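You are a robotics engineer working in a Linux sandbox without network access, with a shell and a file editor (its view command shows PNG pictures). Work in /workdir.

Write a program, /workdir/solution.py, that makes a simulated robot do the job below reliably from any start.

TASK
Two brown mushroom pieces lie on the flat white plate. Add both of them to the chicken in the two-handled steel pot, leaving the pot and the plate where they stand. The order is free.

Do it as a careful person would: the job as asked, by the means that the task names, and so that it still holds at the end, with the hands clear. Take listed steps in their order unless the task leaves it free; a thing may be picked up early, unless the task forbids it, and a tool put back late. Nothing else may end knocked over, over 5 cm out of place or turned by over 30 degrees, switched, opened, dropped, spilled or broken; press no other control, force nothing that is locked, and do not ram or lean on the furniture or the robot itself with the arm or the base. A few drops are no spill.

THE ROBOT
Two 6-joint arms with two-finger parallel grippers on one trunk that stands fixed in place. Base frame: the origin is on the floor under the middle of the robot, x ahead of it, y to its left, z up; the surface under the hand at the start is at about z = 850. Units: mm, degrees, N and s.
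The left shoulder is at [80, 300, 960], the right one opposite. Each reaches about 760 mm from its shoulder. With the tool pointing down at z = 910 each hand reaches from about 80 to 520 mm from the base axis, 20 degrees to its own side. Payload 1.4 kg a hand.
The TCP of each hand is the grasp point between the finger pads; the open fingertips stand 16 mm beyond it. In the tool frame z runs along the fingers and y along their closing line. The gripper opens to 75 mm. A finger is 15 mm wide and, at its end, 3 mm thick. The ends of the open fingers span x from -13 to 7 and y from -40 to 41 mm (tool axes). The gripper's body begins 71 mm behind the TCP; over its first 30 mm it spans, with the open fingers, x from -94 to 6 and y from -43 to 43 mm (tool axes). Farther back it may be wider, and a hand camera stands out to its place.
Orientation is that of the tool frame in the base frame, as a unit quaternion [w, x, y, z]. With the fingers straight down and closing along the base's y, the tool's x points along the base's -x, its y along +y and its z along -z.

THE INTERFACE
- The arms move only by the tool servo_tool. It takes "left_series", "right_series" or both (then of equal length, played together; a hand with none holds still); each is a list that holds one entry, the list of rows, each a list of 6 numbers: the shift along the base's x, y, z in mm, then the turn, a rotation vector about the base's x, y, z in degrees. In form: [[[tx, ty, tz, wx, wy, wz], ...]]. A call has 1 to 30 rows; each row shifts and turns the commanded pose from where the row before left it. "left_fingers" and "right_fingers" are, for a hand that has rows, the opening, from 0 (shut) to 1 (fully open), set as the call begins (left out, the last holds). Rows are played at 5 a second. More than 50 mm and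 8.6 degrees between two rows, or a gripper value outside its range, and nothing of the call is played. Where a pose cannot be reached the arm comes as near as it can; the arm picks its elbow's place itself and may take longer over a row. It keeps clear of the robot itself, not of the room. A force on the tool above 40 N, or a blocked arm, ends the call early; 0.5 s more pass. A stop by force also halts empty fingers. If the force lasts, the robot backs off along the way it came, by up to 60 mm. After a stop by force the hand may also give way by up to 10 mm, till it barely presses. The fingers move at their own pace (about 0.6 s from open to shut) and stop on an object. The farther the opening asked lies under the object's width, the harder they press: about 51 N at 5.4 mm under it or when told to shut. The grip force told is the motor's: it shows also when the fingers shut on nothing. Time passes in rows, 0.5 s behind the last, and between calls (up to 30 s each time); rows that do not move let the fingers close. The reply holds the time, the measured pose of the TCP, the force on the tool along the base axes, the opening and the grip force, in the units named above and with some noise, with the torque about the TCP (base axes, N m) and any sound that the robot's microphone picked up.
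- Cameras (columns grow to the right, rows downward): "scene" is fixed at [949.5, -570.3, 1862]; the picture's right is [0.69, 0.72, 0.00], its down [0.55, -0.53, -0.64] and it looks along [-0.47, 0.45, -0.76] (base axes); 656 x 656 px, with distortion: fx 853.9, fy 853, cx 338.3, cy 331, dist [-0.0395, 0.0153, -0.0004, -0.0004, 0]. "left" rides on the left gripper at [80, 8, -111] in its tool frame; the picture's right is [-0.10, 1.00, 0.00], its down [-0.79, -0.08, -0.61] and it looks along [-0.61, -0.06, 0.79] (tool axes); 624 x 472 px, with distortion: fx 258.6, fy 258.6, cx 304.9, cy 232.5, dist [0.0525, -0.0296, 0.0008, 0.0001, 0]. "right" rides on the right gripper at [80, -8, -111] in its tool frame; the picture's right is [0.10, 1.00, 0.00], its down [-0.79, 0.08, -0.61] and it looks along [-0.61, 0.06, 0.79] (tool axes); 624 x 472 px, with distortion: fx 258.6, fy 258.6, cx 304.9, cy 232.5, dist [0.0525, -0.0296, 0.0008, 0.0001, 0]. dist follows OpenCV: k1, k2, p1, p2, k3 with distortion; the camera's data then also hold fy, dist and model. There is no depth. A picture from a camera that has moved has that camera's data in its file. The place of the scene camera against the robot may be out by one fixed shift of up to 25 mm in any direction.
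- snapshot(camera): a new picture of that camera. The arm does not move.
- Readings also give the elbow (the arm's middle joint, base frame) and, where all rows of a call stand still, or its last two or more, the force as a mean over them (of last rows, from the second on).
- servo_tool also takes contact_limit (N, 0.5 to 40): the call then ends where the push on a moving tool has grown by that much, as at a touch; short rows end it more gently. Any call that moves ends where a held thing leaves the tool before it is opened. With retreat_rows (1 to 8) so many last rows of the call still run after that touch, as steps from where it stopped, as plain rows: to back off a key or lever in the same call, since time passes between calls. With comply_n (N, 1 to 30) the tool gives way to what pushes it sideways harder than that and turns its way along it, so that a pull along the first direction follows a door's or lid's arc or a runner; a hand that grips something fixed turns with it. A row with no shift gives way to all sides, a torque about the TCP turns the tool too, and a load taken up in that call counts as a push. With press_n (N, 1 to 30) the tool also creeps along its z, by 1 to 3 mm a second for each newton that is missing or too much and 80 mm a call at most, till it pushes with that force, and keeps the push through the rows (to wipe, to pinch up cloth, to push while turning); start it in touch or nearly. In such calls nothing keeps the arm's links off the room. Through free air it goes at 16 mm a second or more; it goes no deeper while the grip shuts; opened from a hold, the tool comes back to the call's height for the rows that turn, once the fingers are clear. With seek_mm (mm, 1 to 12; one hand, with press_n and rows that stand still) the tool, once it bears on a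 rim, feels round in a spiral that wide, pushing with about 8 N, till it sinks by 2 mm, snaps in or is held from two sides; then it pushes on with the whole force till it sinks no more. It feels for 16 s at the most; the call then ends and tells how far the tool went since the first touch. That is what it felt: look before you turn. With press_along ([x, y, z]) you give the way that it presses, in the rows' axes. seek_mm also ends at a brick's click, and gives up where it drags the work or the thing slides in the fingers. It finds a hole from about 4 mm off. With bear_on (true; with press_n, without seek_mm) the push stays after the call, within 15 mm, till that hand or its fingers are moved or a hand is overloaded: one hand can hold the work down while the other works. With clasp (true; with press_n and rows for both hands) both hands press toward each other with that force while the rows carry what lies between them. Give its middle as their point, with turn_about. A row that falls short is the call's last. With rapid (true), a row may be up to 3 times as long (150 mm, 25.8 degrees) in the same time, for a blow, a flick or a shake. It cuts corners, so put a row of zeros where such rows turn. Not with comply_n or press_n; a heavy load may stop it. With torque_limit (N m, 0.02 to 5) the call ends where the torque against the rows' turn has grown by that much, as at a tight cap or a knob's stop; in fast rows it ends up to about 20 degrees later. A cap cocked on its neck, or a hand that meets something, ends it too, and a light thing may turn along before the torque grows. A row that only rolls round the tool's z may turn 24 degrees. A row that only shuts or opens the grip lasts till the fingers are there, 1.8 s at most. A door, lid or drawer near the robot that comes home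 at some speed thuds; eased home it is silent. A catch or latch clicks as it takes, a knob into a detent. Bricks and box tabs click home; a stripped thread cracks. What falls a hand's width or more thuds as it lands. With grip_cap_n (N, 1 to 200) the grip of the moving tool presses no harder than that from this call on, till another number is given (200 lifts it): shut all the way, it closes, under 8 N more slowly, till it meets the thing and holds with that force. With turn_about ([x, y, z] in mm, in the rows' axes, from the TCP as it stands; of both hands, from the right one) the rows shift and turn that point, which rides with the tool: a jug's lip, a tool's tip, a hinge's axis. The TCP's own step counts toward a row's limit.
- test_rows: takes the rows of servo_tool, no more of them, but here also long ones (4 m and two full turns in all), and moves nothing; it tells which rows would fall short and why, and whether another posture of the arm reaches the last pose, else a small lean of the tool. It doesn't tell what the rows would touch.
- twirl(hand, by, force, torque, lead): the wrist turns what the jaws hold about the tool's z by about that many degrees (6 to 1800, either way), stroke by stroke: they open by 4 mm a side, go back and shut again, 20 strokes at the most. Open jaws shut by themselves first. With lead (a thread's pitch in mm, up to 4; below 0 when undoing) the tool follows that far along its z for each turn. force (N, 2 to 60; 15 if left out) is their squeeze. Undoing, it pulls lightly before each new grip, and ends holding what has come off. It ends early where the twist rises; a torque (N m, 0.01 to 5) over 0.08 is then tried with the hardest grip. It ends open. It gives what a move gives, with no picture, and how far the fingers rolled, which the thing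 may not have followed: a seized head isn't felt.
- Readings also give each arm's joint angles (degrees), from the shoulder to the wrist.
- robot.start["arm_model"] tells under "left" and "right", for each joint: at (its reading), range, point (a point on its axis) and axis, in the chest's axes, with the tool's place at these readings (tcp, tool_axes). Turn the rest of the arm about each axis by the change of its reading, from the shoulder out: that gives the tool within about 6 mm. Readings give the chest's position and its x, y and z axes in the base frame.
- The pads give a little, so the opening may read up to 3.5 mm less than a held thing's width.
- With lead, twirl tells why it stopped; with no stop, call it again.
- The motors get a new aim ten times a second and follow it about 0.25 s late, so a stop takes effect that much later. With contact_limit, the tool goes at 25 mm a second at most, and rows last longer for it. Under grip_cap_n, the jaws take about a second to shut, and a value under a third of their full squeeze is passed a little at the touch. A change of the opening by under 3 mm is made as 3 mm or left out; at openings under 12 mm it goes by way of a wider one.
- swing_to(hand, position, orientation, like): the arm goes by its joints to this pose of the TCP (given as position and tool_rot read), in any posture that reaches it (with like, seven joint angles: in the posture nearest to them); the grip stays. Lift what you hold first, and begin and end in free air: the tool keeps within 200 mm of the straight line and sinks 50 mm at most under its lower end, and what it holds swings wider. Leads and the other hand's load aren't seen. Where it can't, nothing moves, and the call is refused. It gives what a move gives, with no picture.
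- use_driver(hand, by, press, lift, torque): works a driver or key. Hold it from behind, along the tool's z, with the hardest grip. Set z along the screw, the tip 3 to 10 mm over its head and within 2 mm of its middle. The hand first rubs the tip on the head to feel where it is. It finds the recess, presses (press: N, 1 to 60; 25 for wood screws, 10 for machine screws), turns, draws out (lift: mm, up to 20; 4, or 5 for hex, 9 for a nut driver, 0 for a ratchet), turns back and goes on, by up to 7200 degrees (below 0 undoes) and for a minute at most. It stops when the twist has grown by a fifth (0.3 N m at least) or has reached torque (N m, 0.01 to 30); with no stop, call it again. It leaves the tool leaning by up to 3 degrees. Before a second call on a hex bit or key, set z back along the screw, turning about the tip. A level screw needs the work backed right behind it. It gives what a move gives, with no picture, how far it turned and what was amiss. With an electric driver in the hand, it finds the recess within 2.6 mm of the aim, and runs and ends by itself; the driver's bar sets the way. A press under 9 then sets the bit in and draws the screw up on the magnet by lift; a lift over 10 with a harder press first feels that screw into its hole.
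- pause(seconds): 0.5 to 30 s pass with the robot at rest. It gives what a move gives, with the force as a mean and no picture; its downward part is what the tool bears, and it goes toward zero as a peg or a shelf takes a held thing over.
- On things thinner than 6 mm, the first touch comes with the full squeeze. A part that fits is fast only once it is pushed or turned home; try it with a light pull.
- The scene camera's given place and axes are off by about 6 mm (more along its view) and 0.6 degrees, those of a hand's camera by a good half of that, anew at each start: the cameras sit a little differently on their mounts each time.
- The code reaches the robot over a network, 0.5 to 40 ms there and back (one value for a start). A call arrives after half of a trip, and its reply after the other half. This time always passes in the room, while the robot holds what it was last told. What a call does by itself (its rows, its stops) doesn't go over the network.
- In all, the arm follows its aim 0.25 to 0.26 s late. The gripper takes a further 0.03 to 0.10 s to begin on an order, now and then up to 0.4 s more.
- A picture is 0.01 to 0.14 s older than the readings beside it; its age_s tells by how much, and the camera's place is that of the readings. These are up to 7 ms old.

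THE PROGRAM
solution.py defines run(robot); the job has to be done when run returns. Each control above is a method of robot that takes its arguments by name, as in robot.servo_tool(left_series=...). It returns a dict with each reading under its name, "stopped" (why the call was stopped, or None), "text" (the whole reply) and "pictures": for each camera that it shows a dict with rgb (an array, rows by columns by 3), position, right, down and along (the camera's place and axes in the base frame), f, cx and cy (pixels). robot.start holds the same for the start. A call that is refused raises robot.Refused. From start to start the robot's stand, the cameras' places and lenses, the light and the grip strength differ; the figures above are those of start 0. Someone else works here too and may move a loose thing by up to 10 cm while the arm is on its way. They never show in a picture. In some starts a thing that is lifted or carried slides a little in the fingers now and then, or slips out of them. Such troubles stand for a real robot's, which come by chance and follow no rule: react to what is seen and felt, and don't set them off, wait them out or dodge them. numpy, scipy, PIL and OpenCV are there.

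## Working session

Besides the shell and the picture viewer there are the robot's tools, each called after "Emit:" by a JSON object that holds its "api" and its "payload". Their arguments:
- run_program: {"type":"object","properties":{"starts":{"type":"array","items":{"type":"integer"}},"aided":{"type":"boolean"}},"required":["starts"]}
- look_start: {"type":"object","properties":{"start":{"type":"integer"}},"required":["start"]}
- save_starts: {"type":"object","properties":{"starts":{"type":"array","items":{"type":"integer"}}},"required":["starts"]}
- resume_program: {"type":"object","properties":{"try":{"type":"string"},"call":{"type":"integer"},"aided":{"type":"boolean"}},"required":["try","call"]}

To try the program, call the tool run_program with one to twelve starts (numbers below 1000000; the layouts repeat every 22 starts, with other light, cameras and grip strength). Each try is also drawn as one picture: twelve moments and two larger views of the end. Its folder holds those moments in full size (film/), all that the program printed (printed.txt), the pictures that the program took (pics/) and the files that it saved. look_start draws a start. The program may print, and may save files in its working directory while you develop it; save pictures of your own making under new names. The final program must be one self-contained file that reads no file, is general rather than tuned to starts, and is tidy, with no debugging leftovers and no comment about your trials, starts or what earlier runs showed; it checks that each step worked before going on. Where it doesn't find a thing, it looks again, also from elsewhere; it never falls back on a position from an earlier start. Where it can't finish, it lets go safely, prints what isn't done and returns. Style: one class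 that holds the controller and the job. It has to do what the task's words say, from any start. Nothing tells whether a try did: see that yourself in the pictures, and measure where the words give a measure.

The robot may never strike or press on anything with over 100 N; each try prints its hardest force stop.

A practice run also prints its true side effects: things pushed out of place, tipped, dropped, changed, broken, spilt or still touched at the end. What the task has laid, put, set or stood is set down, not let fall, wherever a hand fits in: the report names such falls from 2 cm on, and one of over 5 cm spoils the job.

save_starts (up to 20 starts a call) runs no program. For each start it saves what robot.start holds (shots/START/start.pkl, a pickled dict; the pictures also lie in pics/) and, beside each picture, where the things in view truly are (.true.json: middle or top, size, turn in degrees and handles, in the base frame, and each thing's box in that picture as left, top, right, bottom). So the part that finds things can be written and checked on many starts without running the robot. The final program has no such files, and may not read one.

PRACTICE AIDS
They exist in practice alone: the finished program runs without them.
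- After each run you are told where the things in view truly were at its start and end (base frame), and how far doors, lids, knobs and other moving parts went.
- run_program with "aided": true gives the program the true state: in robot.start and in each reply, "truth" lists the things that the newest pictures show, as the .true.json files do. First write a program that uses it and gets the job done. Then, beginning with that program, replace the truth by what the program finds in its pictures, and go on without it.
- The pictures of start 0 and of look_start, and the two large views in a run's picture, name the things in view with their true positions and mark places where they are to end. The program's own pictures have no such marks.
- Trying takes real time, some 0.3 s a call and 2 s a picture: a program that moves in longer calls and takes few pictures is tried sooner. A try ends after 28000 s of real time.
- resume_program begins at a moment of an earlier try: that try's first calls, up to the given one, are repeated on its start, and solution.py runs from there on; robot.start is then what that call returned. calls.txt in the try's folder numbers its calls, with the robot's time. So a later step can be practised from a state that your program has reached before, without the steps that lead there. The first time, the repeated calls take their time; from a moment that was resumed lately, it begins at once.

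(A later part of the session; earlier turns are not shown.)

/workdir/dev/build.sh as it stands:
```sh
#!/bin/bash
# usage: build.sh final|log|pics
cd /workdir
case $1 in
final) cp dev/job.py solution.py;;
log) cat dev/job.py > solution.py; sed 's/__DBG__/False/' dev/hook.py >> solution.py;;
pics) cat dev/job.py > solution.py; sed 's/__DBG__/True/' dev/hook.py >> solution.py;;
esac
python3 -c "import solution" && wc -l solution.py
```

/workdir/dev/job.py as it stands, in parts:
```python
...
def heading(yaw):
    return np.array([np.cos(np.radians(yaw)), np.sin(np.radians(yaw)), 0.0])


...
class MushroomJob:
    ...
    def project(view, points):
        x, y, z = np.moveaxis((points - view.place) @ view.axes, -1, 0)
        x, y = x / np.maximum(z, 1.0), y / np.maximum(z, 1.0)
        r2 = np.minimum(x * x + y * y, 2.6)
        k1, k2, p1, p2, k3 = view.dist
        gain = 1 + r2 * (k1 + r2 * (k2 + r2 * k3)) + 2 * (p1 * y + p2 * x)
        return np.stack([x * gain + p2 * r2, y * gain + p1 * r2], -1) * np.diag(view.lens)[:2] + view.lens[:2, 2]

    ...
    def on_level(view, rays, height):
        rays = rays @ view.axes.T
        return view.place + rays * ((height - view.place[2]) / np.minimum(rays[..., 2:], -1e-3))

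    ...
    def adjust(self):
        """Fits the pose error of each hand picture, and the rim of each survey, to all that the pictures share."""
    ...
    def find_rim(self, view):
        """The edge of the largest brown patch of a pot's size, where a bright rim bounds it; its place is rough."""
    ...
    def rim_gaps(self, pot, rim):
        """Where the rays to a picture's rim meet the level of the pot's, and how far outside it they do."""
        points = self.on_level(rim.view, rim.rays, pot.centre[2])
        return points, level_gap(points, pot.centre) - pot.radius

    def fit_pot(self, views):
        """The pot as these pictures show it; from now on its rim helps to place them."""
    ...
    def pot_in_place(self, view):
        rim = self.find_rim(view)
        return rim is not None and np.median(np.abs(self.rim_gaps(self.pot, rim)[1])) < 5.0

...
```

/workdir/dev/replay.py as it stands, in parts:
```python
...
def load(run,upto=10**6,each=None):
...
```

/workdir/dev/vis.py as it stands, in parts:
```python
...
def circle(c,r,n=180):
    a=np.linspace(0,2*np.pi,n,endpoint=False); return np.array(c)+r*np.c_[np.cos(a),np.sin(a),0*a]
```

```bash
cd /workdir && cat dev/replay.py && cat dev/hook.py && ls runs | tail -12 && grep -nE '^(GRASP|PRE|PINCH|SPOT|LOWERED|STOP|GROWTH|Setback)' runs/021_start8/log.txt; ls runs/021_start8 runs/021_start8/pics | head -100
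```

```text
import sys,pickle,json,glob,re,cv2,numpy as np,importlib
sys.path.insert(0,'/workdir/dev'); import job as J
def pic(f):
    d=json.load(open(f[:-4]+'.json')); d['rgb']=cv2.imread(f)[:,:,::-1].copy(); return d
class R:
    class Refused(Exception): pass
    def snapshot(s,camera): return {'pictures':{camera:s.next}}
def load(run,upto=10**6,each=None):
    n=int(run.split('start')[-1]); r=R(); r.start=pickle.load(open(f'/workdir/shots/{n if n<40 else 0}/start.pkl','rb'))
    r.start['pictures']['right']=pic(run+'/pics/000_right.png')
    log=open(run+'/log.txt').read().split('\n'); ws=[]; w=75; held=False; extra=[]
    for l in log:
        m=re.search(r' w ([\d.]+) ',l) or re.search(r'-> ([\d.]+)',l)
        if m and l.startswith('  t'): w=float(m.group(1))
        if l.startswith('  look'): ws.append(w)
        elif l.startswith('PINCH') or l.startswith('PRE') or l.startswith('LOWERED held'): ws.append(None)
    j=J.MushroomJob(r); j.state=dict(j.state); j.names=[]
    for f,w in zip(sorted(glob.glob(run+'/pics/*_right.png'))[1:],ws):
        k=int(f.split('/')[-1].split('_')[0])
        if k>upto: break
        if w is None: continue
        j.state['right_gripper_width']=w; r.next=pic(f)
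        v=j.view(r.next); t=v.axes@j.mount_axes.T; q=np.zeros(7); q[j.JOINTS]=np.degrees(j.solve(v.place-t@j.nominal_mount,t,j.zero)[0]); j.state['right_joint angles']=q
        v=j.look(); v.rgb=r.next['rgb']; v.k=k; j.names.append(k)
        if each: each(j,v)
    return j


# ---- development logging
import pickle as _pk, time as _tm
np.set_printoptions(precision=1, suppress=True, linewidth=220)
_L = []
def _log(*a): _L.append(' '.join(str(x) for x in a))
def _ang(turn):
    z = turn[:, 2]; return np.array([np.degrees(np.arctan2(-turn[1, 0], -turn[0, 0])), np.degrees(np.arccos(-z[2])), np.degrees(np.arcsin(turn[2, 1]))])
def _wrap(name, after=None, before=None):
    f = getattr(MushroomJob, name)
    def g(self, *a, **k):
        if before: before(self, *a, **k)
        r = f(self, *a, **k)
        if after: after(self, r, *a, **k)
        return r
    setattr(MushroomJob, name, g)
def _mv(s, r, tip, turn, **k):
    p, t = s.pose(); _log(f"  t{s.state['time']:.1f} move", tip, _ang(turn), 'miss', p - tip, np.degrees(rotvec(t @ turn.T)), 'F', np.array(s.state['right_force']), 'w', s.state['right_gripper_width'], s.state['right_finger_force'])
def _fg(s, r, o): _log(f"  t{s.state['time']:.1f} fingers", round(float(o), 1), '->', s.state['right_gripper_width'], s.state['right_finger_force'], 'tip', s.pose()[0])
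_wrap('move', _mv); _wrap('set_fingers', _fg)
def _st(s, r, piece, turn): s._g = s.grip(piece, turn); s._p = piece
_wrap('straddle', _st)
_wrap('pinch', lambda s, r, b: _log('PINCH', 'breadth', round(b, 1), 'risk', round(s._g.risk, 1), 'w', s.opening(), 'f', s.state['right_finger_force'], 'off', s.pose()[0] - s._g.tip))
_wrap('look', lambda s, r: _log('  look', len(s.views) - 1, 'err', s.error()[:3], np.degrees(s.error()[3:]), np.degrees(s.joint_errors), [p.point[:2] for p in r.pieces]))
_wrap('locate', lambda s, r, sg: _log('  locate', r.centre, len(r.footprint), round(sg.width), round(sg.length)))
_wrap('growth', lambda s, r, b, a: _log('GROWTH', round(r, 1)))
_wrap('map_heap', lambda s, r, v: (_log('POT', v.centre, round(v.radius, 1), 'unseen', r.unseen.mean().round(2)), _H.append((r.heights, r.unseen, v.centre))))
_wrap('plan_grasp', lambda s, r, *a: _log('GRASP', r[0].centre, _ang(r[1]), 'area', len(r[0].footprint), 'risk', round(s.grip(*r).risk, 1), s.grip(*r).tip - r[0].centre))
_wrap('plan_set_down', lambda s, r: _log('SPOT', r[0] + s.pot.centre, r[0], _ang(r[1]), 'overhang', round(s.held.overhang, 1), 'w', s.state['right_gripper_width']))
_H = []
_wrap('lower', lambda s, r, tip, turn: _log('LOWERED', 'held' if s.held else 'open', s.pose()[0] - tip, np.array(s.state['right_force']), s.opening(), s.state['right_finger_force'], 'early', round(r, 1)))
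_DBG = __DBG__
if _DBG:
    _wrap('let_go', before=lambda s: s.robot.snapshot(camera='right'))
    def _pre(s, *a):
        v = s.view(s.robot.snapshot(camera='right')['pictures']['right'])
        v.read_turn = v.axes @ s.mount_axes.T; v.read_tip = v.place - v.read_turn @ s.nominal_mount; v.error = s.error(); s.place_view(v)
        ah = np.cross(v.turn[:, 1], UP); ss = s.sightings(v)
        if ss:
            q = min(ss, key=lambda q: level_gap(q.point, v.tip)); ray = v.axes @ q.ray
            rel = lambda p: np.array([(p - v.tip) @ ah, (p - v.tip) @ v.turn[:, 1], p[2] - v.tip[2]])
            _log('PRE est', rel(s._p.centre), 'seen at est height', rel(s.on_level(v, q.ray, s._p.centre[2])), 'at tip+6', rel(s.on_level(v, q.ray, v.tip[2] + 6)), round(q.width), round(q.length))
        else: _log('PRE none')
    _wrap('pinch', before=_pre, after=lambda s, r, *a, **k: s.robot.snapshot(camera='right'))
def run(robot):
    _L.clear(); _H.clear()
    sv = robot.servo_tool
    job = MushroomJob(robot)
    _pl = job.play
    def play(rows, **o):
        try: _pl(rows, **o)
        except Exception as e:
            _log('STOP', repr(e), '|', job.state.get('stopped')); raise
    job.play = play
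    try:
        job.run()
    finally:
        open('log.txt', 'w').write('\n'.join(_L))
        _pk.dump(_H, open('heaps.pkl', 'wb'))
020_start16
020_start17
020_start18
020_start19
020_start8
020_start9
021_start10
021_start12
021_start15
021_start17
021_start8
021_start9
22:GRASP [487.1 149.6 862.8] [80. 42.  0.] area 326 risk 0.1 [-1.  -4.9 -2.5]
28:GRASP [486.5 149.  865. ] [80. 42.  0.] area 339 risk 0.3 [-1.1 -7.9 -2.5]
39:LOWERED open [0.8 0.8 1.4] [-5.7 -6.5  0.4] 35.0 0.0 early 0.0
40:PRE est [3.9 1.1 0.7] seen at est height [-48.4  -5.3   0.7] at tip+6 [-59.9  -5.9   6. ] 31 39
48:PINCH breadth 11.5 risk 0.3 w 14.3 f 2.7 off [1.1 2.8 1.5]
51:SPOT [590.4 -93.9 917.1] [-29.9  40.4 -38.8] [40. 30. -0.] overhang 4.0 w 14.3
69:SPOT [ 572.4 -127.8  920. ] [-42.5   9.6 -35.7] [10. 38.  0.] overhang 4.0 w 14.3
76:LOWERED held [-0.3  0.4 -0.3] [-0.2 -0.1  1.2] 14.3 2.5 early 0.0
97:GROWTH 6.0
102:GRASP [489.4  84.5 854. ] [10. 30.  0.] area 501 risk 0.5 [-4.  -0.5 -2.5]
108:GRASP [489.3  85.8 852.9] [10. 30.  0.] area 529 risk 0.3 [-4.  -0.5 -2.5]
119:LOWERED open [ 0.5 -1.7 -0.7] [-5.  -4.  -0.3] 52.0 0.0 early 0.0
120:PRE est [5.2 1.6 3. ] seen at est height [0.3 1.9 3. ] at tip+6 [-5.2  1.4  6. ] 22 31
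131:PINCH breadth 29.6 risk 0.2 w 29.6 f 3.4 off [ 1.8 -0.1 -0.8]
134:SPOT [ 577.5 -123.   905.7] [-46.5  12.2 -38.7] [-5. 30. -0.] overhang 1.7 w 29.6
143:LOWERED held [-2.9 -0.7  9.5] [8.3 2.7 0. ] 29.6 3.3 early 9.3
164:GROWTH 13.5
runs/021_start8:
calls.txt
film
film.png
heaps.pkl
log.txt
pics
printed.txt
solution.py

runs/021_start8/pics:
000_left.json
000_left.png
000_right.json
000_right.png
000_scene.json
000_scene.png
005_scene.json
005_scene.png
007_right.json
007_right.png
009_right.json
009_right.png
012_right.json
012_right.png
014_right.json
014_right.png
017_right.json
017_right.png
019_right.json
019_right.png
022_right.json
022_right.png
025_right.json
025_right.png
030_right.json
030_right.png
034_right.json
034_right.png
037_right.json
037_right.png
041_right.json
041_right.png
053_right.json
053_right.png
065_right.json
065_right.png
066_right.json
066_right.png
069_right.json
069_right.png
074_right.json
074_right.png
076_right.json
076_right.png
079_right.json
079_right.png
081_right.json
081_right.png
084_right.json
084_right.png
086_right.json
086_right.png
089_right.json
089_right.png
095_right.json
095_right.png
101_right.json
101_right.png
104_right.json
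104_right.png
106_right.json
106_right.png
108_right.json
108_right.png
111_right.json
111_right.png
113_right.json
113_right.png
115_right.json
115_right.png
119_right.json
119_right.png
124_right.json
124_right.png
127_right.json
127_right.png
130_right.json
130_right.png
134_right.json
134_right.png
146_right.json
146_right.png
151_right.json
151_right.png
153_right.json
153_right.png
158_right.json
158_right.png
164_right.json
```

```bash
cd /workdir && sed -n 44,150p runs/021_start8/log.txt | cut -c1-200; cat runs/021_start8/printed.txt
```

```text
  t50.6 fingers 23.7 -> 22.8 0.1 tip [484.1 145.  866.9]
  t51.8 fingers 20.7 -> 20.1 0.1 tip [483.9 145.1 866.9]
  t53.1 fingers 18.0 -> 17.0 0.0 tip [483.9 145.2 866.8]
  t54.3 fingers 14.9 -> 14.3 2.3 tip [483.8 145.3 866.9]
PINCH breadth 11.5 risk 0.3 w 14.3 f 2.7 off [1.1 2.8 1.5]
  t60.5 move [483.8 145.3 916.9] [79.9 42.6 -0. ] miss [ 0.2  0.9 -7.6] [-0.5 -0.  -0.3] F [ 2.1  0.5 -0.3] w 14.3 2.2
POT [ 620.4 -134.3  955.8] 95.8 unseen 0.44
SPOT [590.4 -93.9 917.1] [-29.9  40.4 -38.8] [40. 30. -0.] overhang 4.0 w 14.3
  t65.8 move [ 484.   146.2 1008.8] [79.6 42.1 -0.1] miss [-4.9 -3.9 -5.1] [ 6.2 -4.8 -2. ] F [-1.3 -1.9 -1.4] w 14.3 2.3
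  t70.7 move [590.4 -93.9 993.8] [40. 30. -0.] miss [ 0.2 -0.4  0.8] [ 1.4 -7.5 -0.5] F [1.9 1.3 0.7] w 14.3 2.7
  look 11 err [12.9  6.3 13.4] [ 2.7 -3.  -2.4] [-0.3 -1.7  1.5 -4.  -0.2  2.8] [array([476. ,  96.1])]
  look 12 err [14.2  7.2 12. ] [ 2.6 -3.  -2.3] [-0.3 -1.7  1.6 -4.  -0.1  2.8] [array([477.5,  94.4])]
  t73.4 move [ 505.2 -169.4 1057.2] [ 44.   27.  -11.1] miss [ 1.9  1.1 -7.3] [-0.2 -0.1 -0.4] F [-1.5 -0.3 -2.4] w 14.3 2.8
  look 13 err [12.2  7.8  7.2] [ 2.6 -3.5 -2.5] [-0.3 -1.5  1.7 -4.3 -0.1  2.7] [array([ 559.2, -115.1]), array([482.7,  90.4])]
  t78.1 move [ 538.2 -175.3 1057.2] [ 70.1  29.  -21.8] miss [-1.9 -1.8  7. ] [ 0.3 -0.8 -0. ] F [-2.7 -1.3 -3. ] w 14.3 2.2
  look 14 err [10.   8.1  6.1] [ 2.7 -3.6 -2.4] [-0.3 -1.4  1.7 -4.4 -0.1  2.7] [array([ 540. , -126.9]), array([479.9,  89.5])]
  t80.7 move [ 547.8 -172.5 1057.2] [ 93.2  29.  -27.9] miss [-0.2 -3.9 -5.8] [-0.   0.8 -0.4] F [6.  2.8 3.6] w 14.3 2.5
  look 15 err [6.9 4.5 6.2] [ 2.7 -3.7 -2.7] [-0.3 -1.3  1.6 -4.4 -0.1  2.7] []
  t85.2 move [ 512.  -157.  1057.2] [16.3 29.   0. ] miss [1.4 3.3 1.1] [-0.9 -1.3  0.6] F [-5.4 -1.4 -4.8] w 14.3 2.5
  look 16 err [21.6  8.2  2.1] [ 2.7 -3.4 -2.1] [-0.4 -1.   2.  -5.1 -0.2  2.6] [array([ 561.1, -121.6]), array([484.3,  84.4])]
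  t88.5 move [ 529.8 -146.5 1057.2] [-27.5  29.   18.2] miss [ 2.4  0.4 -1.8] [-0.6 -0.  -0.3] F [-5.2 -0.6 -6. ] w 14.3 2.5
  look 17 err [21.6  4.   3.2] [ 2.3 -3.7 -2.2] [-0.4 -0.8  2.1 -5.3 -0.2  2.6] [array([ 558.5, -137.9])]
  t91.3 move [ 496.8 -140.6 1057.2] [ 4.9 29.   4.8] miss [-1.   0.3  2. ] [ 1.4  0.2 -0.9] F [5.  0.9 3.8] w 14.3 2.5
  look 18 err [18.3  4.   2.8] [ 2.6 -3.6 -2.7] [-0.4 -0.8  2.1 -5.3 -0.2  2.5] [array([486. ,  82.2]), array([ 571.6, -128.4])]
POT [ 614.9 -137.3  955.7] 92.2 unseen 0.42
SPOT [ 572.4 -127.8  920. ] [-42.5   9.6 -35.7] [10. 38.  0.] overhang 4.0 w 14.3
  t95.2 move [ 572.4 -127.8  993.7] [10. 38.  0.] miss [-4.7 -2.6  8.8] [ 0.7 -0.5  0.6] F [-3.5 -1.1 -1. ] w 14.3 2.9
  look 19 err [15.7  2.1  3. ] [ 3.  -3.8 -2.2] [-0.4 -0.9  3.1 -6.4 -0.2  2.3] []
  t97.7 move [ 577.7 -126.6  942.3] [10. 38.  0.] miss [-0.2 -1.2  2.6] [-0.2 -0.8  0.6] F [-5.2 -2.8 -0.9] w 14.3 2.5
  look 20 err [16.4  1.5  3.2] [ 3.1 -3.9 -2.3] [-0.5 -1.   3.3 -6.6 -0.1  2.4] []
  t102.2 move [ 579.7 -126.6  922.3] [10. 38.  0.] miss [-0.8  1.1 -0.7] [-0.3  0.4 -0.2] F [0.8 0.2 1.3] w 14.3 2.1
  t103.7 move [ 579.5 -126.1  912.4] [10.  37.5 -0.2] miss [-0.3  0.4 -0.3] [ 0.   0.  -0.1] F [-0.2 -0.1  1.2] w 14.3 2.5
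LOWERED held [-0.3  0.4 -0.3] [-0.2 -0.1  1.2] 14.3 2.5 early 0.0
  t104.5 fingers 18.3 -> 18.4 0.1 tip [ 579.5 -125.8  912.1]
  t105.2 fingers 22.4 -> 22.4 0.1 tip [ 579.4 -125.1  911.5]
  t106.1 fingers 26.4 -> 26.5 0.1 tip [ 579.4 -125.2  911.5]
  t108.3 move [ 579.4 -125.2 1001.1] [10.  37.6 -0.1] miss [ 4.   0.7 -4.3] [-0.3 -0.  -0.2] F [-5.7 -2.3 -3.5] w 26.5 0.0
  t109.2 fingers 4.0 -> 4.8 0.0 tip [ 583.2 -124.2  997.9]
  look 21 err [20.3  3.7 -0.6] [ 3.1 -3.6 -2. ] [-0.5 -0.9  3.5 -6.8 -0.2  2.3] []
  t112.1 move [ 516.9 -166.4 1042. ] [ 43.9  27.  -11.1] miss [ 2.7  2.4 -9.8] [-0.7  0.6 -0.6] F [4.5 2.1 2.8] w 4.8 0.0
  look 22 err [20.1  8.1 -5.1] [ 2.7 -3.7 -2.2] [-0.5 -0.8  3.5 -6.9 -0.2  2.2] [array([ 559.2, -121.2]), array([485.5,  76.3])]
  t114.8 move [ 549.9 -172.4 1042. ] [ 70.   29.  -21.8] miss [-2.3 -1.3  6.7] [0.1 0.  0.1] F [-4.  -1.1 -3. ] w 4.8 0.1
  look 23 err [19.6  9.  -5.3] [ 2.6 -3.7 -2.1] [-0.5 -0.8  3.5 -7.  -0.2  2.2] [array([ 543.5, -134.8]), array([485.9,  75.6])]
  t117.3 move [ 559.5 -169.6 1042. ] [ 93.1  29.  -27.9] miss [-2.6 -3.  -5.4] [ 0.   0.8 -0.1] F [6.2 2.3 3.7] w 4.8 0.0
  look 24 err [14.6  4.  -3.9] [ 2.7 -3.9 -2.6] [-0.5 -0.7  3.5 -7.1 -0.2  2.2] []
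  t121.9 move [ 523.7 -154.  1042. ] [16.3 29.  -0. ] miss [ 3.5  4.8 11.7] [-0.7 -2.4  0.5] F [-3.8 -1.5 -2. ] w 4.8 0.1
  look 25 err [29.5 10.2 -7.1] [ 2.8 -3.4 -1.7] [-0.6 -0.6  3.8 -7.5 -0.2  2.2] [array([ 559.8, -125.2]), array([486.7,  74.8])]
  t125.2 move [ 541.4 -143.6 1042. ] [-27.5  29.   18.2] miss [  2.   -2.5 -10.1] [-0.2  1.2  0. ] F [7.2 2.2 3.4] w 4.8 0.1
  look 26 err [28.2  5.4 -7.3] [ 2.3 -3.8 -2. ] [-0.6 -0.5  3.8 -7.6 -0.1  2.2] [array([ 560.1, -135.3])]
  t128.2 move [ 508.4 -137.6 1042. ] [ 4.9 29.   4.8] miss [ 0.4  2.9 -1.8] [ 1.3  0.3 -0.4] F [3.7 0.5 0.9] w 4.8 0.0
  look 27 err [23.4  5.  -6. ] [ 2.7 -3.7 -2.5] [-0.5 -0.5  3.7 -7.6 -0.1  2.3] [array([487. ,  74.8]), array([ 569.9, -129. ])]
POT [ 625.1 -135.4  943.2] 94.3 unseen 0.42
POT [ 625.  -135.4  943.1] 94.4 unseen 0.4
GROWTH 6.0
  t132.9 fingers 75.0 -> 75.1 0.1 tip [ 506.  -137.9 1042.6]
  t135.6 move [ 426.9   22.  1010. ] [41.3 27.   0. ] miss [-5.3  3.6  6.5] [ 1.9  0.2 -0.6] F [ 1.3 -0.4  1.3] w 75.1 0.1
  look 28 err [16.8 13.1 -7.9] [ 3.5 -2.4 -2.8] [-0.5 -0.6  3.8 -7.5 -0.   2.4] [array([483.5,  82.3])]
  locate [489.4  84.5 854. ] 501 23 32
GRASP [489.4  84.5 854. ] [10. 30.  0.] area 501 risk 0.5 [-4.  -0.5 -2.5]
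  t137.1 fingers 51.8 -> 52.0 0.0 tip [ 419.8   26.  1015.9]
  t139.6 move [416.4  71.8 985. ] [10. 30.  0.] miss [-2.4  4.6  0.9] [1.  0.4 0.8] F [-2.4 -1.7 -0.7] w 52.0 0.1
  t140.9 move [416.4  71.8 972.7] [10. 30.  0.] miss [ -0.7  -1.2 -10.2] [-0.6  0.6 -0. ] F [2.1 2.9 1.1] w 52.0 0.1
  look 29 err [16.6 13.  -9.1] [ 4.2 -2.4 -2.7] [-0.6 -0.6  3.8 -7.5 -0.1  2.2] [array([479.5,  84.5]), array([ 614. , -122.8])]
  locate [489.3  85.8 852.9] 529 22 33
GRASP [489.3  85.8 852.9] [10. 30.  0.] area 529 risk 0.3 [-4.  -0.5 -2.5]
  t142.2 fingers 52.2 -> 52.0 0.0 tip [417.1  68.8 962.6]
  t143.7 move [448.4  78.8 915.3] [10. 30.  0.] miss [-1.4 -2.5 11.3] [ 0.5 -0.8 -0.4] F [-5.3 -5.1 -2. ] w 52.0 0.1
  look 30 err [16.6 12.2 -7.2] [ 4.3 -2.5 -2.5] [-0.5 -0.7  3.8 -7.4 -0.1  2.2] [array([479.7,  83.7])]
  locate [488.9  85.3 854. ] 536 22 32
  t144.9 fingers 51.6 -> 52.0 0.1 tip [447.4  77.4 928.1]
  t146.4 move [469.2  82.  877.5] [10. 30.  0.] miss [-0.2 -0.4  2.3] [ 0.1 -0.6  0.3] F [-6.5 -6.5 -1.1] w 52.0 0.0
  look 31 err [17.2 11.1 -6.4] [ 4.2 -2.5 -2.3] [-0.5 -0.7  3.8 -7.4 -0.2  2.1] [array([475.,  82.])]
  locate [488.4  85.4 854.2] 543 22 31
  t148.9 move [479.4  83.8 860.4] [10. 30.  0.] miss [-1.7  2.1 -3.8] [-0.3  0.3  0. ] F [-6.5 -7.3 -0.9] w 52.0 0.0
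  t150.4 move [483.5  84.7 851.7] [10.2 29.6 -0.3] miss [ 0.5 -1.7 -0.7] [-0.3 -0.   0. ] F [-5.  -4.  -0.3] w 52.0 0.0
LOWERED open [ 0.5 -1.7 -0.7] [-5.  -4.  -0.3] 52.0 0.0 early 0.0
PRE est [5.2 1.6 3. ] seen at est height [0.3 1.9 3. ] at tip+6 [-5.2  1.4  6. ] 22 31
  t151.8 fingers 49.9 -> 49.0 0.1 tip [484.9  84.1 850.7]
  t152.5 fingers 46.9 -> 45.9 0.1 tip [484.6  84.  850.5]
  t153.2 fingers 43.8 -> 42.8 0.0 tip [485.2  84.7 851.2]
  t154.4 fingers 40.7 -> 40.1 0.1 tip [485.4  84.5 850.9]
  t155.7 fingers 38.0 -> 37.1 0.1 tip [485.2  84.6 851. ]
  t156.9 fingers 35.0 -> 34.0 0.0 tip [485.2  84.7 851. ]
  t157.6 fingers 31.9 -> 30.9 0.2 tip [485.3  84.5 851. ]
  t158.8 fingers 34.9 -> 35.0 0.0 tip [485.3  84.6 851. ]
  t160.1 fingers 32.9 -> 32.0 0.1 tip [485.3  84.6 851. ]
  t161.3 fingers 29.9 -> 29.6 3.4 tip [485.3  84.6 850.9]
PINCH breadth 29.6 risk 0.2 w 29.6 f 3.4 off [ 1.8 -0.1 -0.8]
  t163.5 move [485.3  84.6 900.9] [10.2 29.8 -0.2] miss [  2.    2.2 -10.2] [ 0.3 -0.2  0.4] F [-0.7  0.4 -2. ] w 29.6 2.8
POT [ 624.  -135.3  944.3] 94.6 unseen 0.4
SPOT [ 577.5 -123.   905.7] [-46.5  12.2 -38.7] [-5. 30. -0.] overhang 1.7 w 29.6
  t167.2 move [ 487.3   86.8 1000. ] [10.4 30.  -0. ] miss [ 1.7 -2.   7.3] [ 7.4 -8.3  1.3] F [-1.6 -0.9 -0.3] w 29.6 3.8
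  t169.9 move [ 577.5 -123.   985. ] [-5. 30. -0.] miss [ 0.4 -9.9 -0.7] [-1.7 -2.7  0.2] F [2.5 1.7 1.7] w 29.6 2.9
  look 32 err [28.2  9.  -7. ] [ 3.2 -3.6 -1.6] [-0.6 -0.6  3.9 -7.7 -0.3  1.8] []
  t172.5 move [ 577.8 -122.8  933.3] [-5. 30. -0.] miss [-1.8 -2.8 -8.8] [-0.6  0.7 -0.1] F [12.3  6.   3.3] w 29.6 3.4
  look 33 err [23.3  5.4 -6.5] [ 2.8 -3.9 -2. ] [-0.6 -0.5  4.  -7.8 -0.3  1.8] []
  t174.9 move [ 577.  -124.4  911.5] [-5. 30. -0.] miss [-2.6 -0.5  0.4] [-0.1  0.4 -0.2] F [6.3 2.3 1. ] w 29.6 2.9
  t176.4 move [ 578.2 -122.8  904.7] [-5.1 29.6 -0.2] miss [-1.5 -0.1  9.3] [ 0.3 -0.7  0.2] F [-6.7 -2.7 -0.9] w 29.6 2.8
  t178.2 move [ 572.6 -123.6  923.6] [-5.1 30.3  0.2] miss [ 2.7  0.1 -9.4] [-0.2  0.3 -0.1] F [8.3 2.7 0. ] w 29.6 3.3
LOWERED held [-2.9 -0.7  9.5] [8.3 2.7 0. ] 29.6 3.3 early 9.3
  t178.9 fingers 33.6 -> 33.7 0.0 tip [ 575.2 -123.   914. ]
  t179.8 fingers 37.7 -> 37.7 0.0 tip [ 574.5 -123.3  917.1]
  t180.7 fingers 41.7 -> 41.8 0.0 tip [ 575.4 -123.1  916.1]
  t182.9 move [ 575.4 -123.1 1000. ] [-5.1 29.9  0.4] miss [ 6.7  3.7 -4.6] [ 1.2 -3.6  0.3] F [ 0.9  0.1 -2.5] w 41.8 0.1
  t183.8 fingers 4.0 -> 3.4 0.0 tip [ 581.1 -120.2  999.2]
  look 34 err [31.   7.9 -5.4] [ 3.2 -3.6 -1.8] [-0.6 -0.6  4.2 -8.  -0.4  1.7] []
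  t187.4 move [ 519.3 -165.6 1037.8] [ 43.9  27.  -11.1] miss [-3.   1.2  1.3] [ 0.2  0.1 -0.3] F [-1.9 -1.9 -3.2] w 3.4 0.0
Setback: the pot is no longer where it was
Both mushroom pieces are in the pot.
```

```bash
cd /workdir && cat > /tmp/pip.py <<'E'
import sys; sys.path.insert(0,'/workdir/dev')
import replay, job as J, numpy as np, cv2
np.set_printoptions(precision=1,suppress=True,linewidth=200)
run=sys.argv[1]
vs=[]
def each(j,v):
    vs.append(v)
    if len(vs)==0: return
    rim=j.find_rim(v)
    if j.pot is None and v.k==22:
        j.pot=j.fit_pot(vs[-6:]); print('pot',j.pot.centre,j.pot.radius)
    if j.pot is not None and rim:
        g=j.rim_gaps(j.pot,rim)[1]
        print(v.k,len(g),np.median(np.abs(g)).round(1),np.percentile(g,[10,50,90]),rim.centre,rim.radius)
        if v.k==65:
            im=v.rgb.copy()
            for p in j.project(v,j.on_level(v,rim.rays,j.pot.centre[2])): cv2.circle(im,tuple(int(x) for x in p),1,(255,0,0),-1)
            for p in j.project(v,j.pot.centre+j.pot.radius*np.array([J.heading(a) for a in range(0,360,3)])): cv2.circle(im,tuple(int(x) for x in p),1,(0,255,0),-1)
            cv2.imwrite('/tmp/m.png',cv2.resize(im[:,:,::-1],None,fx=1.6,fy=1.6))
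j=replay.load(run,66,each)
E
python3 /tmp/pip.py runs/021_start8
```

```text
pot [ 619.9 -136.2  953.6] 96.45916310216894
22 155 0.6 [-1.5 -0.1  0.9] [ 599.6 -139.8  950. ] 91.49577331542969
65 210 6.5 [5.1 6.5 7.9] [ 651.2 -101.5  950. ] 132.19027709960938
66 217 3.7 [2.6 3.7 5.2] [ 642.  -112.8  950. ] 121.3127670288086
```

View /tmp/m.png

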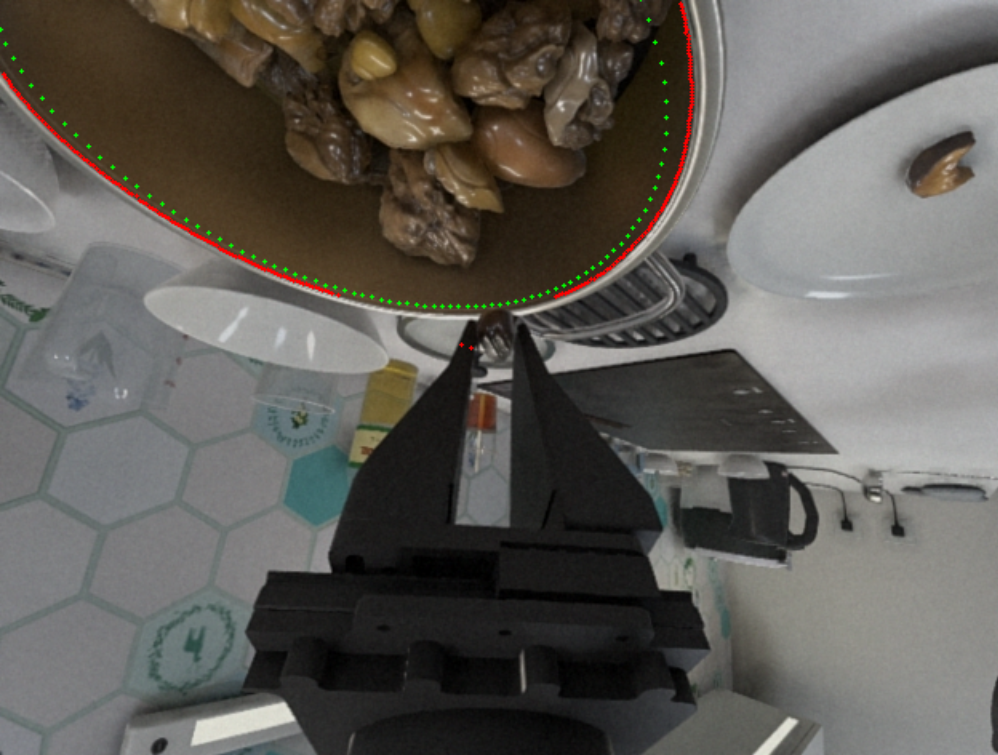

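```bash
cd /workdir && cat > /tmp/pip2.py <<'E'
import sys,re; sys.path.insert(0,'/workdir/dev')
import replay, job as J, numpy as np, cv2
np.set_printoptions(precision=1,suppress=True,linewidth=200)
run=sys.argv[1]; mode=int(sys.argv[2])
# classify looks from the log
log=open(run+'/log.txt').read().split('\n')
kind={}; last=None; after_spot=0
looks=[]
for l in log:
    if l.startswith('  look'):
        n=int(l.split()[1]); looks.append(n)
        if after_spot: kind[n]='set%d'%(3-after_spot); after_spot-=1
    elif l.startswith('SPOT'): after_spot=2
ends=[]
prev=None
for i,l in enumerate(log):
    if l.startswith('  look'): prev=int(l.split()[1])
    m=re.search(r'move \[.*?\] \[(.*?)\]',l)
    if m:
        a=[float(x) for x in m.group(1).split()]
        if abs(a[1]-29)<0.05 and abs(a[2]-4.8)<0.05: ends.append(prev+1)
rec=[]
def each(j,v):
    if v.number in ends:
        j.pot=j.fit_pot(j.views[-6:])
    elif v.number in kind and j.pot:
        rim=j.find_rim(v); a=v.tip-j.pot.centre
        g=np.median(j.rim_gaps(j.pot,rim)[1]) if rim else np.nan
        if rim and mode:
            j.pot.rims.append(rim); j.adjust()
        g2=np.median(np.abs(j.rim_gaps(j.pot,rim)[1])) if rim else np.nan
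        rec.append((v,j.pot,a,v.tip-j.pot.centre,g,g2,len(rim.rays) if rim else 0))
j=replay.load(run,10**6,each)
for v,p,a,b,g,g2,n in rec: print(run[-7:],v.number,kind[v.number],'n',n,'gap %.1f -> %.1f'%(g,g2),'before',a,'after-before',b-a,'end-after',v.tip-j.pot.centre-b)
print('pot',j.pot.centre,j.pot.radius)
E
for m in 0 1; do for s in 8 9 10 12 15 17; do OMP_NUM_THREADS=1 python3 /tmp/pip2.py runs/021_start$s $m > /tmp/o_${m}_$s.txt 2>&1 & done; wait; done; for m in 0 1; do echo mode $m; for s in 8 9 10 12 15 17; do cat /tmp/o_${m}_$s.txt; done; done; nproc
```

```text
mode 0
_start8 11 set1 n 210 gap 6.5 -> 6.5 before [-22.9  46.7  36.7] after-before [0. 0. 0.] end-after [ 3.9  1.6 -3.6]
_start8 12 set2 n 217 gap 3.7 -> 3.7 before [-17.4  48.8  32.4] after-before [0. 0. 0.] end-after [-1.6 -0.7  0.8]
_start8 19 set1 n 235 gap -0.8 -> 0.8 before [-52.7   5.1  51.5] after-before [0. 0. 0.] end-after [-1.4 -0.3  0.8]
_start8 20 set2 n 254 gap 1.1 -> 2.7 before [-42.5   8.   -2.7] after-before [0. 0. 0.] end-after [ 0.1 -0.4  1.1]
_start8 32 set1 n 302 gap 0.3 -> 0.4 before [-42.7   5.9  37.7] after-before [0. 0. 0.] end-after [ 0.8  0.4 -1. ]
_start8 33 set2 n 193 gap 0.1 -> 0.5 before [-50.8   7.1 -15.7] after-before [0. 0. 0.] end-after [ 0.8  0.2 -0.6]
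pot [ 624.8 -134.8  941.5] 93.80175714733254
_start9 11 set1 n 268 gap 0.4 -> 0.5 before [-15.9 -17.3  51.9] after-before [0. 0. 0.] end-after [ 0.4  0.3 -0.3]
_start9 12 set2 n 307 gap 0.2 -> 0.3 before [ -9.3 -32.3 -14.5] after-before [0. 0. 0.] end-after [0.2 0.1 0.1]
_start9 24 set1 n 241 gap 0.1 -> 1.2 before [-38.5  51.6  49.6] after-before [0. 0. 0.] end-after [-0.1  0.4  0. ]
_start9 25 set2 n 225 gap -0.5 -> 0.8 before [-32.7  40.6  -6.8] after-before [0. 0. 0.] end-after [-0.1  0.3 -0.1]
pot [ 553.7 -126.4  951.9] 96.48936995685096
start10 13 set1 n 215 gap 0.5 -> 0.6 before [-35.2  43.3  56.9] after-before [0. 0. 0.] end-after [ 0.1 -0.2 -0.8]
start10 14 set2 n 310 gap -0.2 -> 0.5 before [-30.1  33.6 -14.1] after-before [0. 0. 0.] end-after [ 1.1  0.  -1.2]
start10 26 set1 n 253 gap 0.8 -> 0.8 before [-17.6  -9.7  47.5] after-before [0. 0. 0.] end-after [ 0.8  0.1 -0.8]
start10 27 set2 n 330 gap 0.5 -> 0.6 before [ -0.7 -31.4 -15.6] after-before [0. 0. 0.] end-after [ 0.8  0.1 -0.6]
pot [ 603.1 -170.4  955.8] 96.14858352294618
start12 11 set1 n 193 gap 0.2 -> 0.3 before [-33.3  45.8  54.8] after-before [0. 0. 0.] end-after [-0.6 -0.3  0.6]
start12 12 set2 n 350 gap -0.0 -> 0.3 before [-31.6  34.4  -5.9] after-before [0. 0. 0.] end-after [-0.3 -0.2  0.6]
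start12 24 set1 n 281 gap 0.6 -> 0.7 before [-16.8 -19.8  41.2] after-before [0. 0. 0.] end-after [ 0.1  0.3 -0.1]
start12 25 set2 n 309 gap 0.2 -> 0.3 before [-10.1 -28.  -18.1] after-before [0. 0. 0.] end-after [ 0.2  0.3 -0.1]
pot [ 552.3 -129.2  955.9] 96.01827004509113
start15 11 set1 n 281 gap 0.7 -> 0.8 before [-18.5 -23.7  47.8] after-before [0. 0. 0.] end-after [ 0.2  0.1 -0.2]
start15 12 set2 n 333 gap 0.7 -> 0.7 before [ -7.7 -31.7 -18.1] after-before [0. 0. 0.] end-after [0.1 0.  0.1]
start15 24 set1 n 143 gap -1.6 -> 2.1 before [-26.3  45.4  46. ] after-before [0. 0. 0.] end-after [ 0.4  0.5 -0.9]
start15 25 set2 n 146 gap 6.4 -> 6.4 before [-34.3  41.3 -23. ] after-before [0. 0. 0.] end-after [ 0.5  0.2 -0.5]
pot [ 603.5 -176.3  953.5] 96.09509096222178
start17 11 set1 n 214 gap 1.4 -> 1.4 before [-37.9  42.5  33.4] after-before [0. 0. 0.] end-after [ 1.3  0.1 -1. ]
start17 12 set2 n 194 gap 1.6 -> 1.6 before [-33.5  36.8  -1.2] after-before [0. 0. 0.] end-after [ 1.1  0.3 -0.8]
start17 24 set1 n 311 gap 0.6 -> 0.7 before [-17.3 -31.3  33.6] after-before [0. 0. 0.] end-after [ 0.7  0.2 -0.4]
start17 25 set2 n 317 gap 0.3 -> 0.4 before [-10.6 -30.3  -7.1] after-before [0. 0. 0.] end-after [ 0.6  0.2 -0.3]
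pot [ 615.1 -134.   951.1] 95.88739228892689
mode 1
_start8 11 set1 n 210 gap 6.5 -> 0.5 before [-22.9  46.7  36.7] after-before [ 9.8  3.6 -7.9] end-after [-4.8 -1.6  3.2]
_start8 12 set2 n 217 gap 1.3 -> 0.3 before [-13.3  50.2  29.2] after-before [ 1.3  0.4 -1.1] end-after [-5.9 -1.9  3.9]
_start8 19 set1 n 235 gap -0.9 -> 0.5 before [-50.5   5.4  50.3] after-before [-1.8 -0.6  1.5] end-after [-1.5 -0.1  0.5]
_start8 20 set2 n 254 gap 0.8 -> 0.5 before [-41.8   7.8  -2.3] after-before [-2.9 -0.9  2.7] end-after [ 2.5  0.7 -1.4]
_start8 32 set1 n 302 gap 0.3 -> 0.4 before [-42.5   5.8  37.8] after-before [ 0.6  0.1 -0.6] end-after [ 0.4  0.3 -0.5]
_start8 33 set2 n 193 gap -0.2 -> 0.4 before [-50.    7.  -15.6] after-before [-0.1  0.   0. ] end-after [ 0.4  0.3 -0.4]
pot [ 624.3 -134.9  941.5] 93.57092488324095
_start9 11 set1 n 268 gap 0.4 -> 0.3 before [-15.9 -17.3  51.9] after-before [ 0.7  0.3 -0.8] end-after [ 0.2  0.2 -0.1]
_start9 12 set2 n 307 gap 0.0 -> 0.2 before [ -8.8 -32.1 -15.1] after-before [-0.2 -0.1  0.4] end-after [0.3 0.2 0.1]
_start9 24 set1 n 241 gap 0.1 -> 0.3 before [-38.4  51.7  49.5] after-before [ 1.2  0.5 -1.4] end-after [-0.6 -0.   0.5]
_start9 25 set2 n 225 gap 0.2 -> 0.3 before [-31.5  41.1  -8.1] after-before [-0.3 -0.2  0.4] end-after [-0.4  0.1  0.2]
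pot [ 553.4 -126.6  952.5] 96.24639326355813
start10 13 set1 n 215 gap 0.5 -> 0.3 before [-35.2  43.3  56.9] after-before [ 0.6 -0.  -0.7] end-after [-0.2 -0.1 -0.5]
start10 14 set2 n 310 gap -0.3 -> 0.3 before [-29.5  33.6 -14.8] after-before [-0.2 -0.1  0.1] end-after [ 0.8  0.  -0.6]
start10 26 set1 n 253 gap 0.7 -> 0.3 before [-17.4  -9.7  47.3] after-before [ 1.  0. -1.] end-after [-0.   0.1  0. ]
start10 27 set2 n 330 gap -0.0 -> 0.2 before [  0.2 -31.3 -16.4] after-before [-0.3  0.2  0.6] end-after [ 0.3 -0.  -0.3]
pot [ 602.9 -170.4  955.9] 96.12206790782285
start12 11 set1 n 193 gap 0.2 -> 0.3 before [-33.3  45.8  54.8] after-before [ 0.2 -0.  -0.2] end-after [-0.4 -0.2  0.3]
start12 12 set2 n 350 gap -0.0 -> 0.2 before [-31.4  34.4  -6.1] after-before [-0.3 -0.1  0.6] end-after [ 0.3 -0.  -0.1]
start12 24 set1 n 281 gap 0.6 -> 0.3 before [-16.8 -19.9  41.1] after-before [ 0.7  0.2 -0.8] end-after [-0.1  0.2  0.2]
start12 25 set2 n 309 gap -0.0 -> 0.2 before [ -9.3 -27.8 -18.7] after-before [ 0.  -0.1  0. ] end-after [-0.1  0.1  0.1]
pot [ 552.  -129.2  956.5] 95.85193441647465
start15 11 set1 n 281 gap 0.7 -> 0.3 before [-18.5 -23.7  47.8] after-before [ 1.2  0.3 -1.2] end-after [-0.1  0.1  0.2]
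start15 12 set2 n 333 gap 0.5 -> 0.2 before [ -6.5 -31.6 -19.2] after-before [ 0.4  0.2 -0.1] end-after [-0.4 -0.   0.4]
start15 24 set1 n 143 gap -1.4 -> 0.6 before [-25.9  45.5  45.6] after-before [-0.5 -0.5  1. ] end-after [ 0.9  0.6 -0.9]
start15 25 set2 n 146 gap 5.2 -> 0.8 before [-33.6  41.4 -23.7] after-before [ 1.   0.4 -0.8] end-after [-0.1  0.   0.1]
pot [ 602.6 -176.7  954.1] 95.70707677209178
start17 11 set1 n 214 gap 1.4 -> 0.4 before [-37.9  42.5  33.4] after-before [ 2.1  0.4 -1.8] end-after [ 0.1 -0.1 -0.1]
start17 12 set2 n 194 gap 0.2 -> 0.4 before [-32.   37.2  -2.4] after-before [ 0.1 -0.  -0. ] end-after [ 0.4  0.1 -0.3]
start17 24 set1 n 311 gap 0.5 -> 0.3 before [-16.7 -31.2  33.1] after-before [ 0.8  0.2 -0.7] end-after [0.1 0.1 0.1]
start17 25 set2 n 317 gap 0.0 -> 0.2 before [ -9.2 -30.   -8.4] after-before [ 0.1  0.  -0.1] end-after [0.1 0.1 0.2]
pot [ 614.5 -134.1  952.2] 95.61147562647612
2
```

```bash
cd /workdir && sed -n 14,48p runs/021_start10/log.txt | cut -c1-200; cat runs/021_start10/printed.txt; grep -l "no longer" runs/*/printed.txt; grep -h Setback runs/*/printed.txt | sort | uniq -c
```

```text
  look 5 err [-0.7 -1.6 -9. ] [ 3.8  3.4 -7.6] [-0.8  2.4 -3.2  2.8  0.   8.3] []
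  t27.3 move [ 538.1 -157.8 1045. ] [ 1.7 29.   4.8] miss [3.1 1.5 2.3] [ 0.5 -1.7 -0.8] F [ 4.1  0.2 -0.7] w 4.0 0.1
  look 6 err [-3.1 -2.5 -9.6] [ 3.1  3.3 -7.6] [-0.7  2.3 -3.   3.   0.1  7.8] []
  t28.7 fingers 75.0 -> 74.7 0.0 tip [ 536.  -160.3 1040.3]
  t31.3 move [ 449.8   11.5 1011.5] [38.6 27.   0. ] miss [-0.7 -3.7  5.2] [-2.3  0.3 -0.4] F [-4.5 -4.5 -3.1] w 74.7 0.0
  look 7 err [ -3.7  -2.4 -15.5] [-0.7  4.1 -6.2] [-0.2  4.  -4.7  4.6  1.   6.4] [array([466.1,  47.6]), array([470.1, 106.3])]
  locate [466.1  47.6 863. ] 507 23 33
  locate [470.1 106.3 863. ] 340 14 27
GRASP [470.1 106.3 863. ] [80. 30. -0.] area 340 risk 0.1 [-1.4 -4.8 -2.5]
  t32.9 fingers 36.0 -> 35.6 0.0 tip [ 449.7   10.  1017.9]
  t35.8 move [456.6  32.5 981.7] [80. 30. -0.] miss [-2.9 -3.9 -0.4] [-2.   0.8  0.4] F [-3.4 -2.8 -2.4] w 35.6 0.0
  look 8 err [ -5.9  -6.8 -14.3] [-2.1  5.4 -5.2] [-0.3  4.  -5.1  5.   0.4  5.2] [array([474.9,  38.2]), array([478.9,  97. ])]
  t37.0 fingers 75.0 -> 74.7 0.1 tip [454.2  29.6 977.7]
  t39.7 move [ 420.8   42.  1012.3] [43.5 27.   0. ] miss [ 4.5  5.4 -2.6] [ 0.7 -0.6  0.3] F [-3.2 -3.6 -4.6] w 74.7 0.1
  look 9 err [ -2.6  -4.1 -11.4] [-1.3  4.5 -4.5] [-0.4  3.7 -4.9  5.3  0.1  4.7] [array([465.1,  49.3]), array([467.3, 108.7])]
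  locate [465.1  49.3 863. ] 593 24 34
  locate [467.3 108.7 863. ] 367 15 29
GRASP [467.3 108.7 863. ] [75. 30. -0.] area 367 risk 0.1 [-2.  -4.7 -2.5]
  t41.5 fingers 36.2 -> 36.6 0.0 tip [ 424.    45.5 1012.7]
  t44.1 move [447.3  36.5 981.7] [75. 30. -0.] miss [-2.9 -1.7  8.3] [-0.   0.1 -0.4] F [-4.1 -3.  -2.3] w 36.6 0.0
  look 10 err [ -3.9  -6.7 -11.4] [-1.8  5.2 -4.4] [-0.3  3.4 -4.5  5.2  0.1  4.6] [array([466.9,  42.5]), array([470.1, 101.8])]
  locate [471.1 110.9 856.4] 324 13 26
GRASP [471.1 110.9 856.4] [80. 30. -0.] area 324 risk 0.1 [-1.2 -4.9 -2.5]
  t45.3 fingers 35.4 -> 36.6 0.0 tip [444.7  33.9 990.5]
  t47.0 move [463.3  69.1 918.8] [80. 30. -0.] miss [-0.  -4.8 -1.1] [-0.9  0.4 -0. ] F [-6.4 -4.  -2.2] w 36.6 0.1
  look 11 err [ -4.3  -8.8 -10.8] [-2.2  5.5 -4.8] [-0.4  3.3 -4.7  5.5 -0.   4.5] [array([463.4,  45.2]), array([467.2, 104.9])]
  locate [468.3 110.1 858.8] 302 12 24
  t48.0 fingers 33.9 -> 33.8 0.0 tip [465.   65.5 918.6]
  t49.5 move [465.2  90.4 882.3] [80. 30. -0.] miss [0.1 0.2 2.1] [0.1 0.1 0.4] F [1.2 0.3 2.2] w 33.8 0.0
  look 12 err [ -4.1  -9.7 -11.6] [-2.3  5.6 -4.6] [-0.4  3.3 -4.7  5.6 -0.1  4.4] [array([462.2,  44.8]), array([466.3, 104.5])]
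  locate [467.2 110.5 859.1] 298 12 24
  t51.9 move [466.1 100.8 864.9] [80. 30. -0.] miss [0.4 0.5 1.2] [ 0.4 -0.2  0.1] F [-2.6 -2.8  0.9] w 33.8 0.0
  t53.7 move [466.6 105.5 856.6] [80.2 30.4 -0.1] miss [ 0.4 -0.3  0.9] [ 0.1 -0.1  0.2] F [-3.7 -4.5  0.5] w 33.8 0.1
LOWERED open [ 0.4 -0.3  0.9] [-3.7 -4.5  0.5] 33.8 0.1 early 0.0
PRE est [6.3 0.5 1.8] seen at est height [2.6 1.7 1.8] at tip+6 [-5.4  1.   6. ] 14 21
Setback: the piece is no longer where it was
Both mushroom pieces are in the pot.
runs/005_start0/printed.txt
runs/018_start2/printed.txt
runs/020_start10/printed.txt
runs/020_start12/printed.txt
runs/020_start15/printed.txt
runs/020_start16/printed.txt
runs/020_start17/printed.txt
runs/020_start19/printed.txt
runs/020_start8/printed.txt
runs/020_start9/printed.txt
runs/021_start10/printed.txt
runs/021_start8/printed.txt
      1 Setback: the arm was stopped: stopped in row 1 (right hand): the held thing left the tool; the commanded pose is now the measured one
      6 Setback: the fingers close on nothing
      2 Setback: the hand does not get to its place
      3 Setback: the pictures of the pot's rim disagree
      7 Setback: the piece has slipped out of the fingers
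     14 Setback: the piece is no longer where it was
      3 Setback: the pot is no longer where it was
```

```bash
cd /workdir && cp dev/job.py dev/job_v3.py && sed -i 's/np.median(np.abs(self.rim_gaps(self.pot, rim)\[1\])) < 5.0/np.median(np.abs(self.rim_gaps(self.pot, rim)[1])) < 10.0/' dev/job.py && diff dev/job.py dev/job_v3.py; dev/build.sh pics
```

```text
713c713
<         return rim is not None and np.median(np.abs(self.rim_gaps(self.pot, rim)[1])) < 10.0
---
>         return rim is not None and np.median(np.abs(self.rim_gaps(self.pot, rim)[1])) < 5.0
918 solution.py
```

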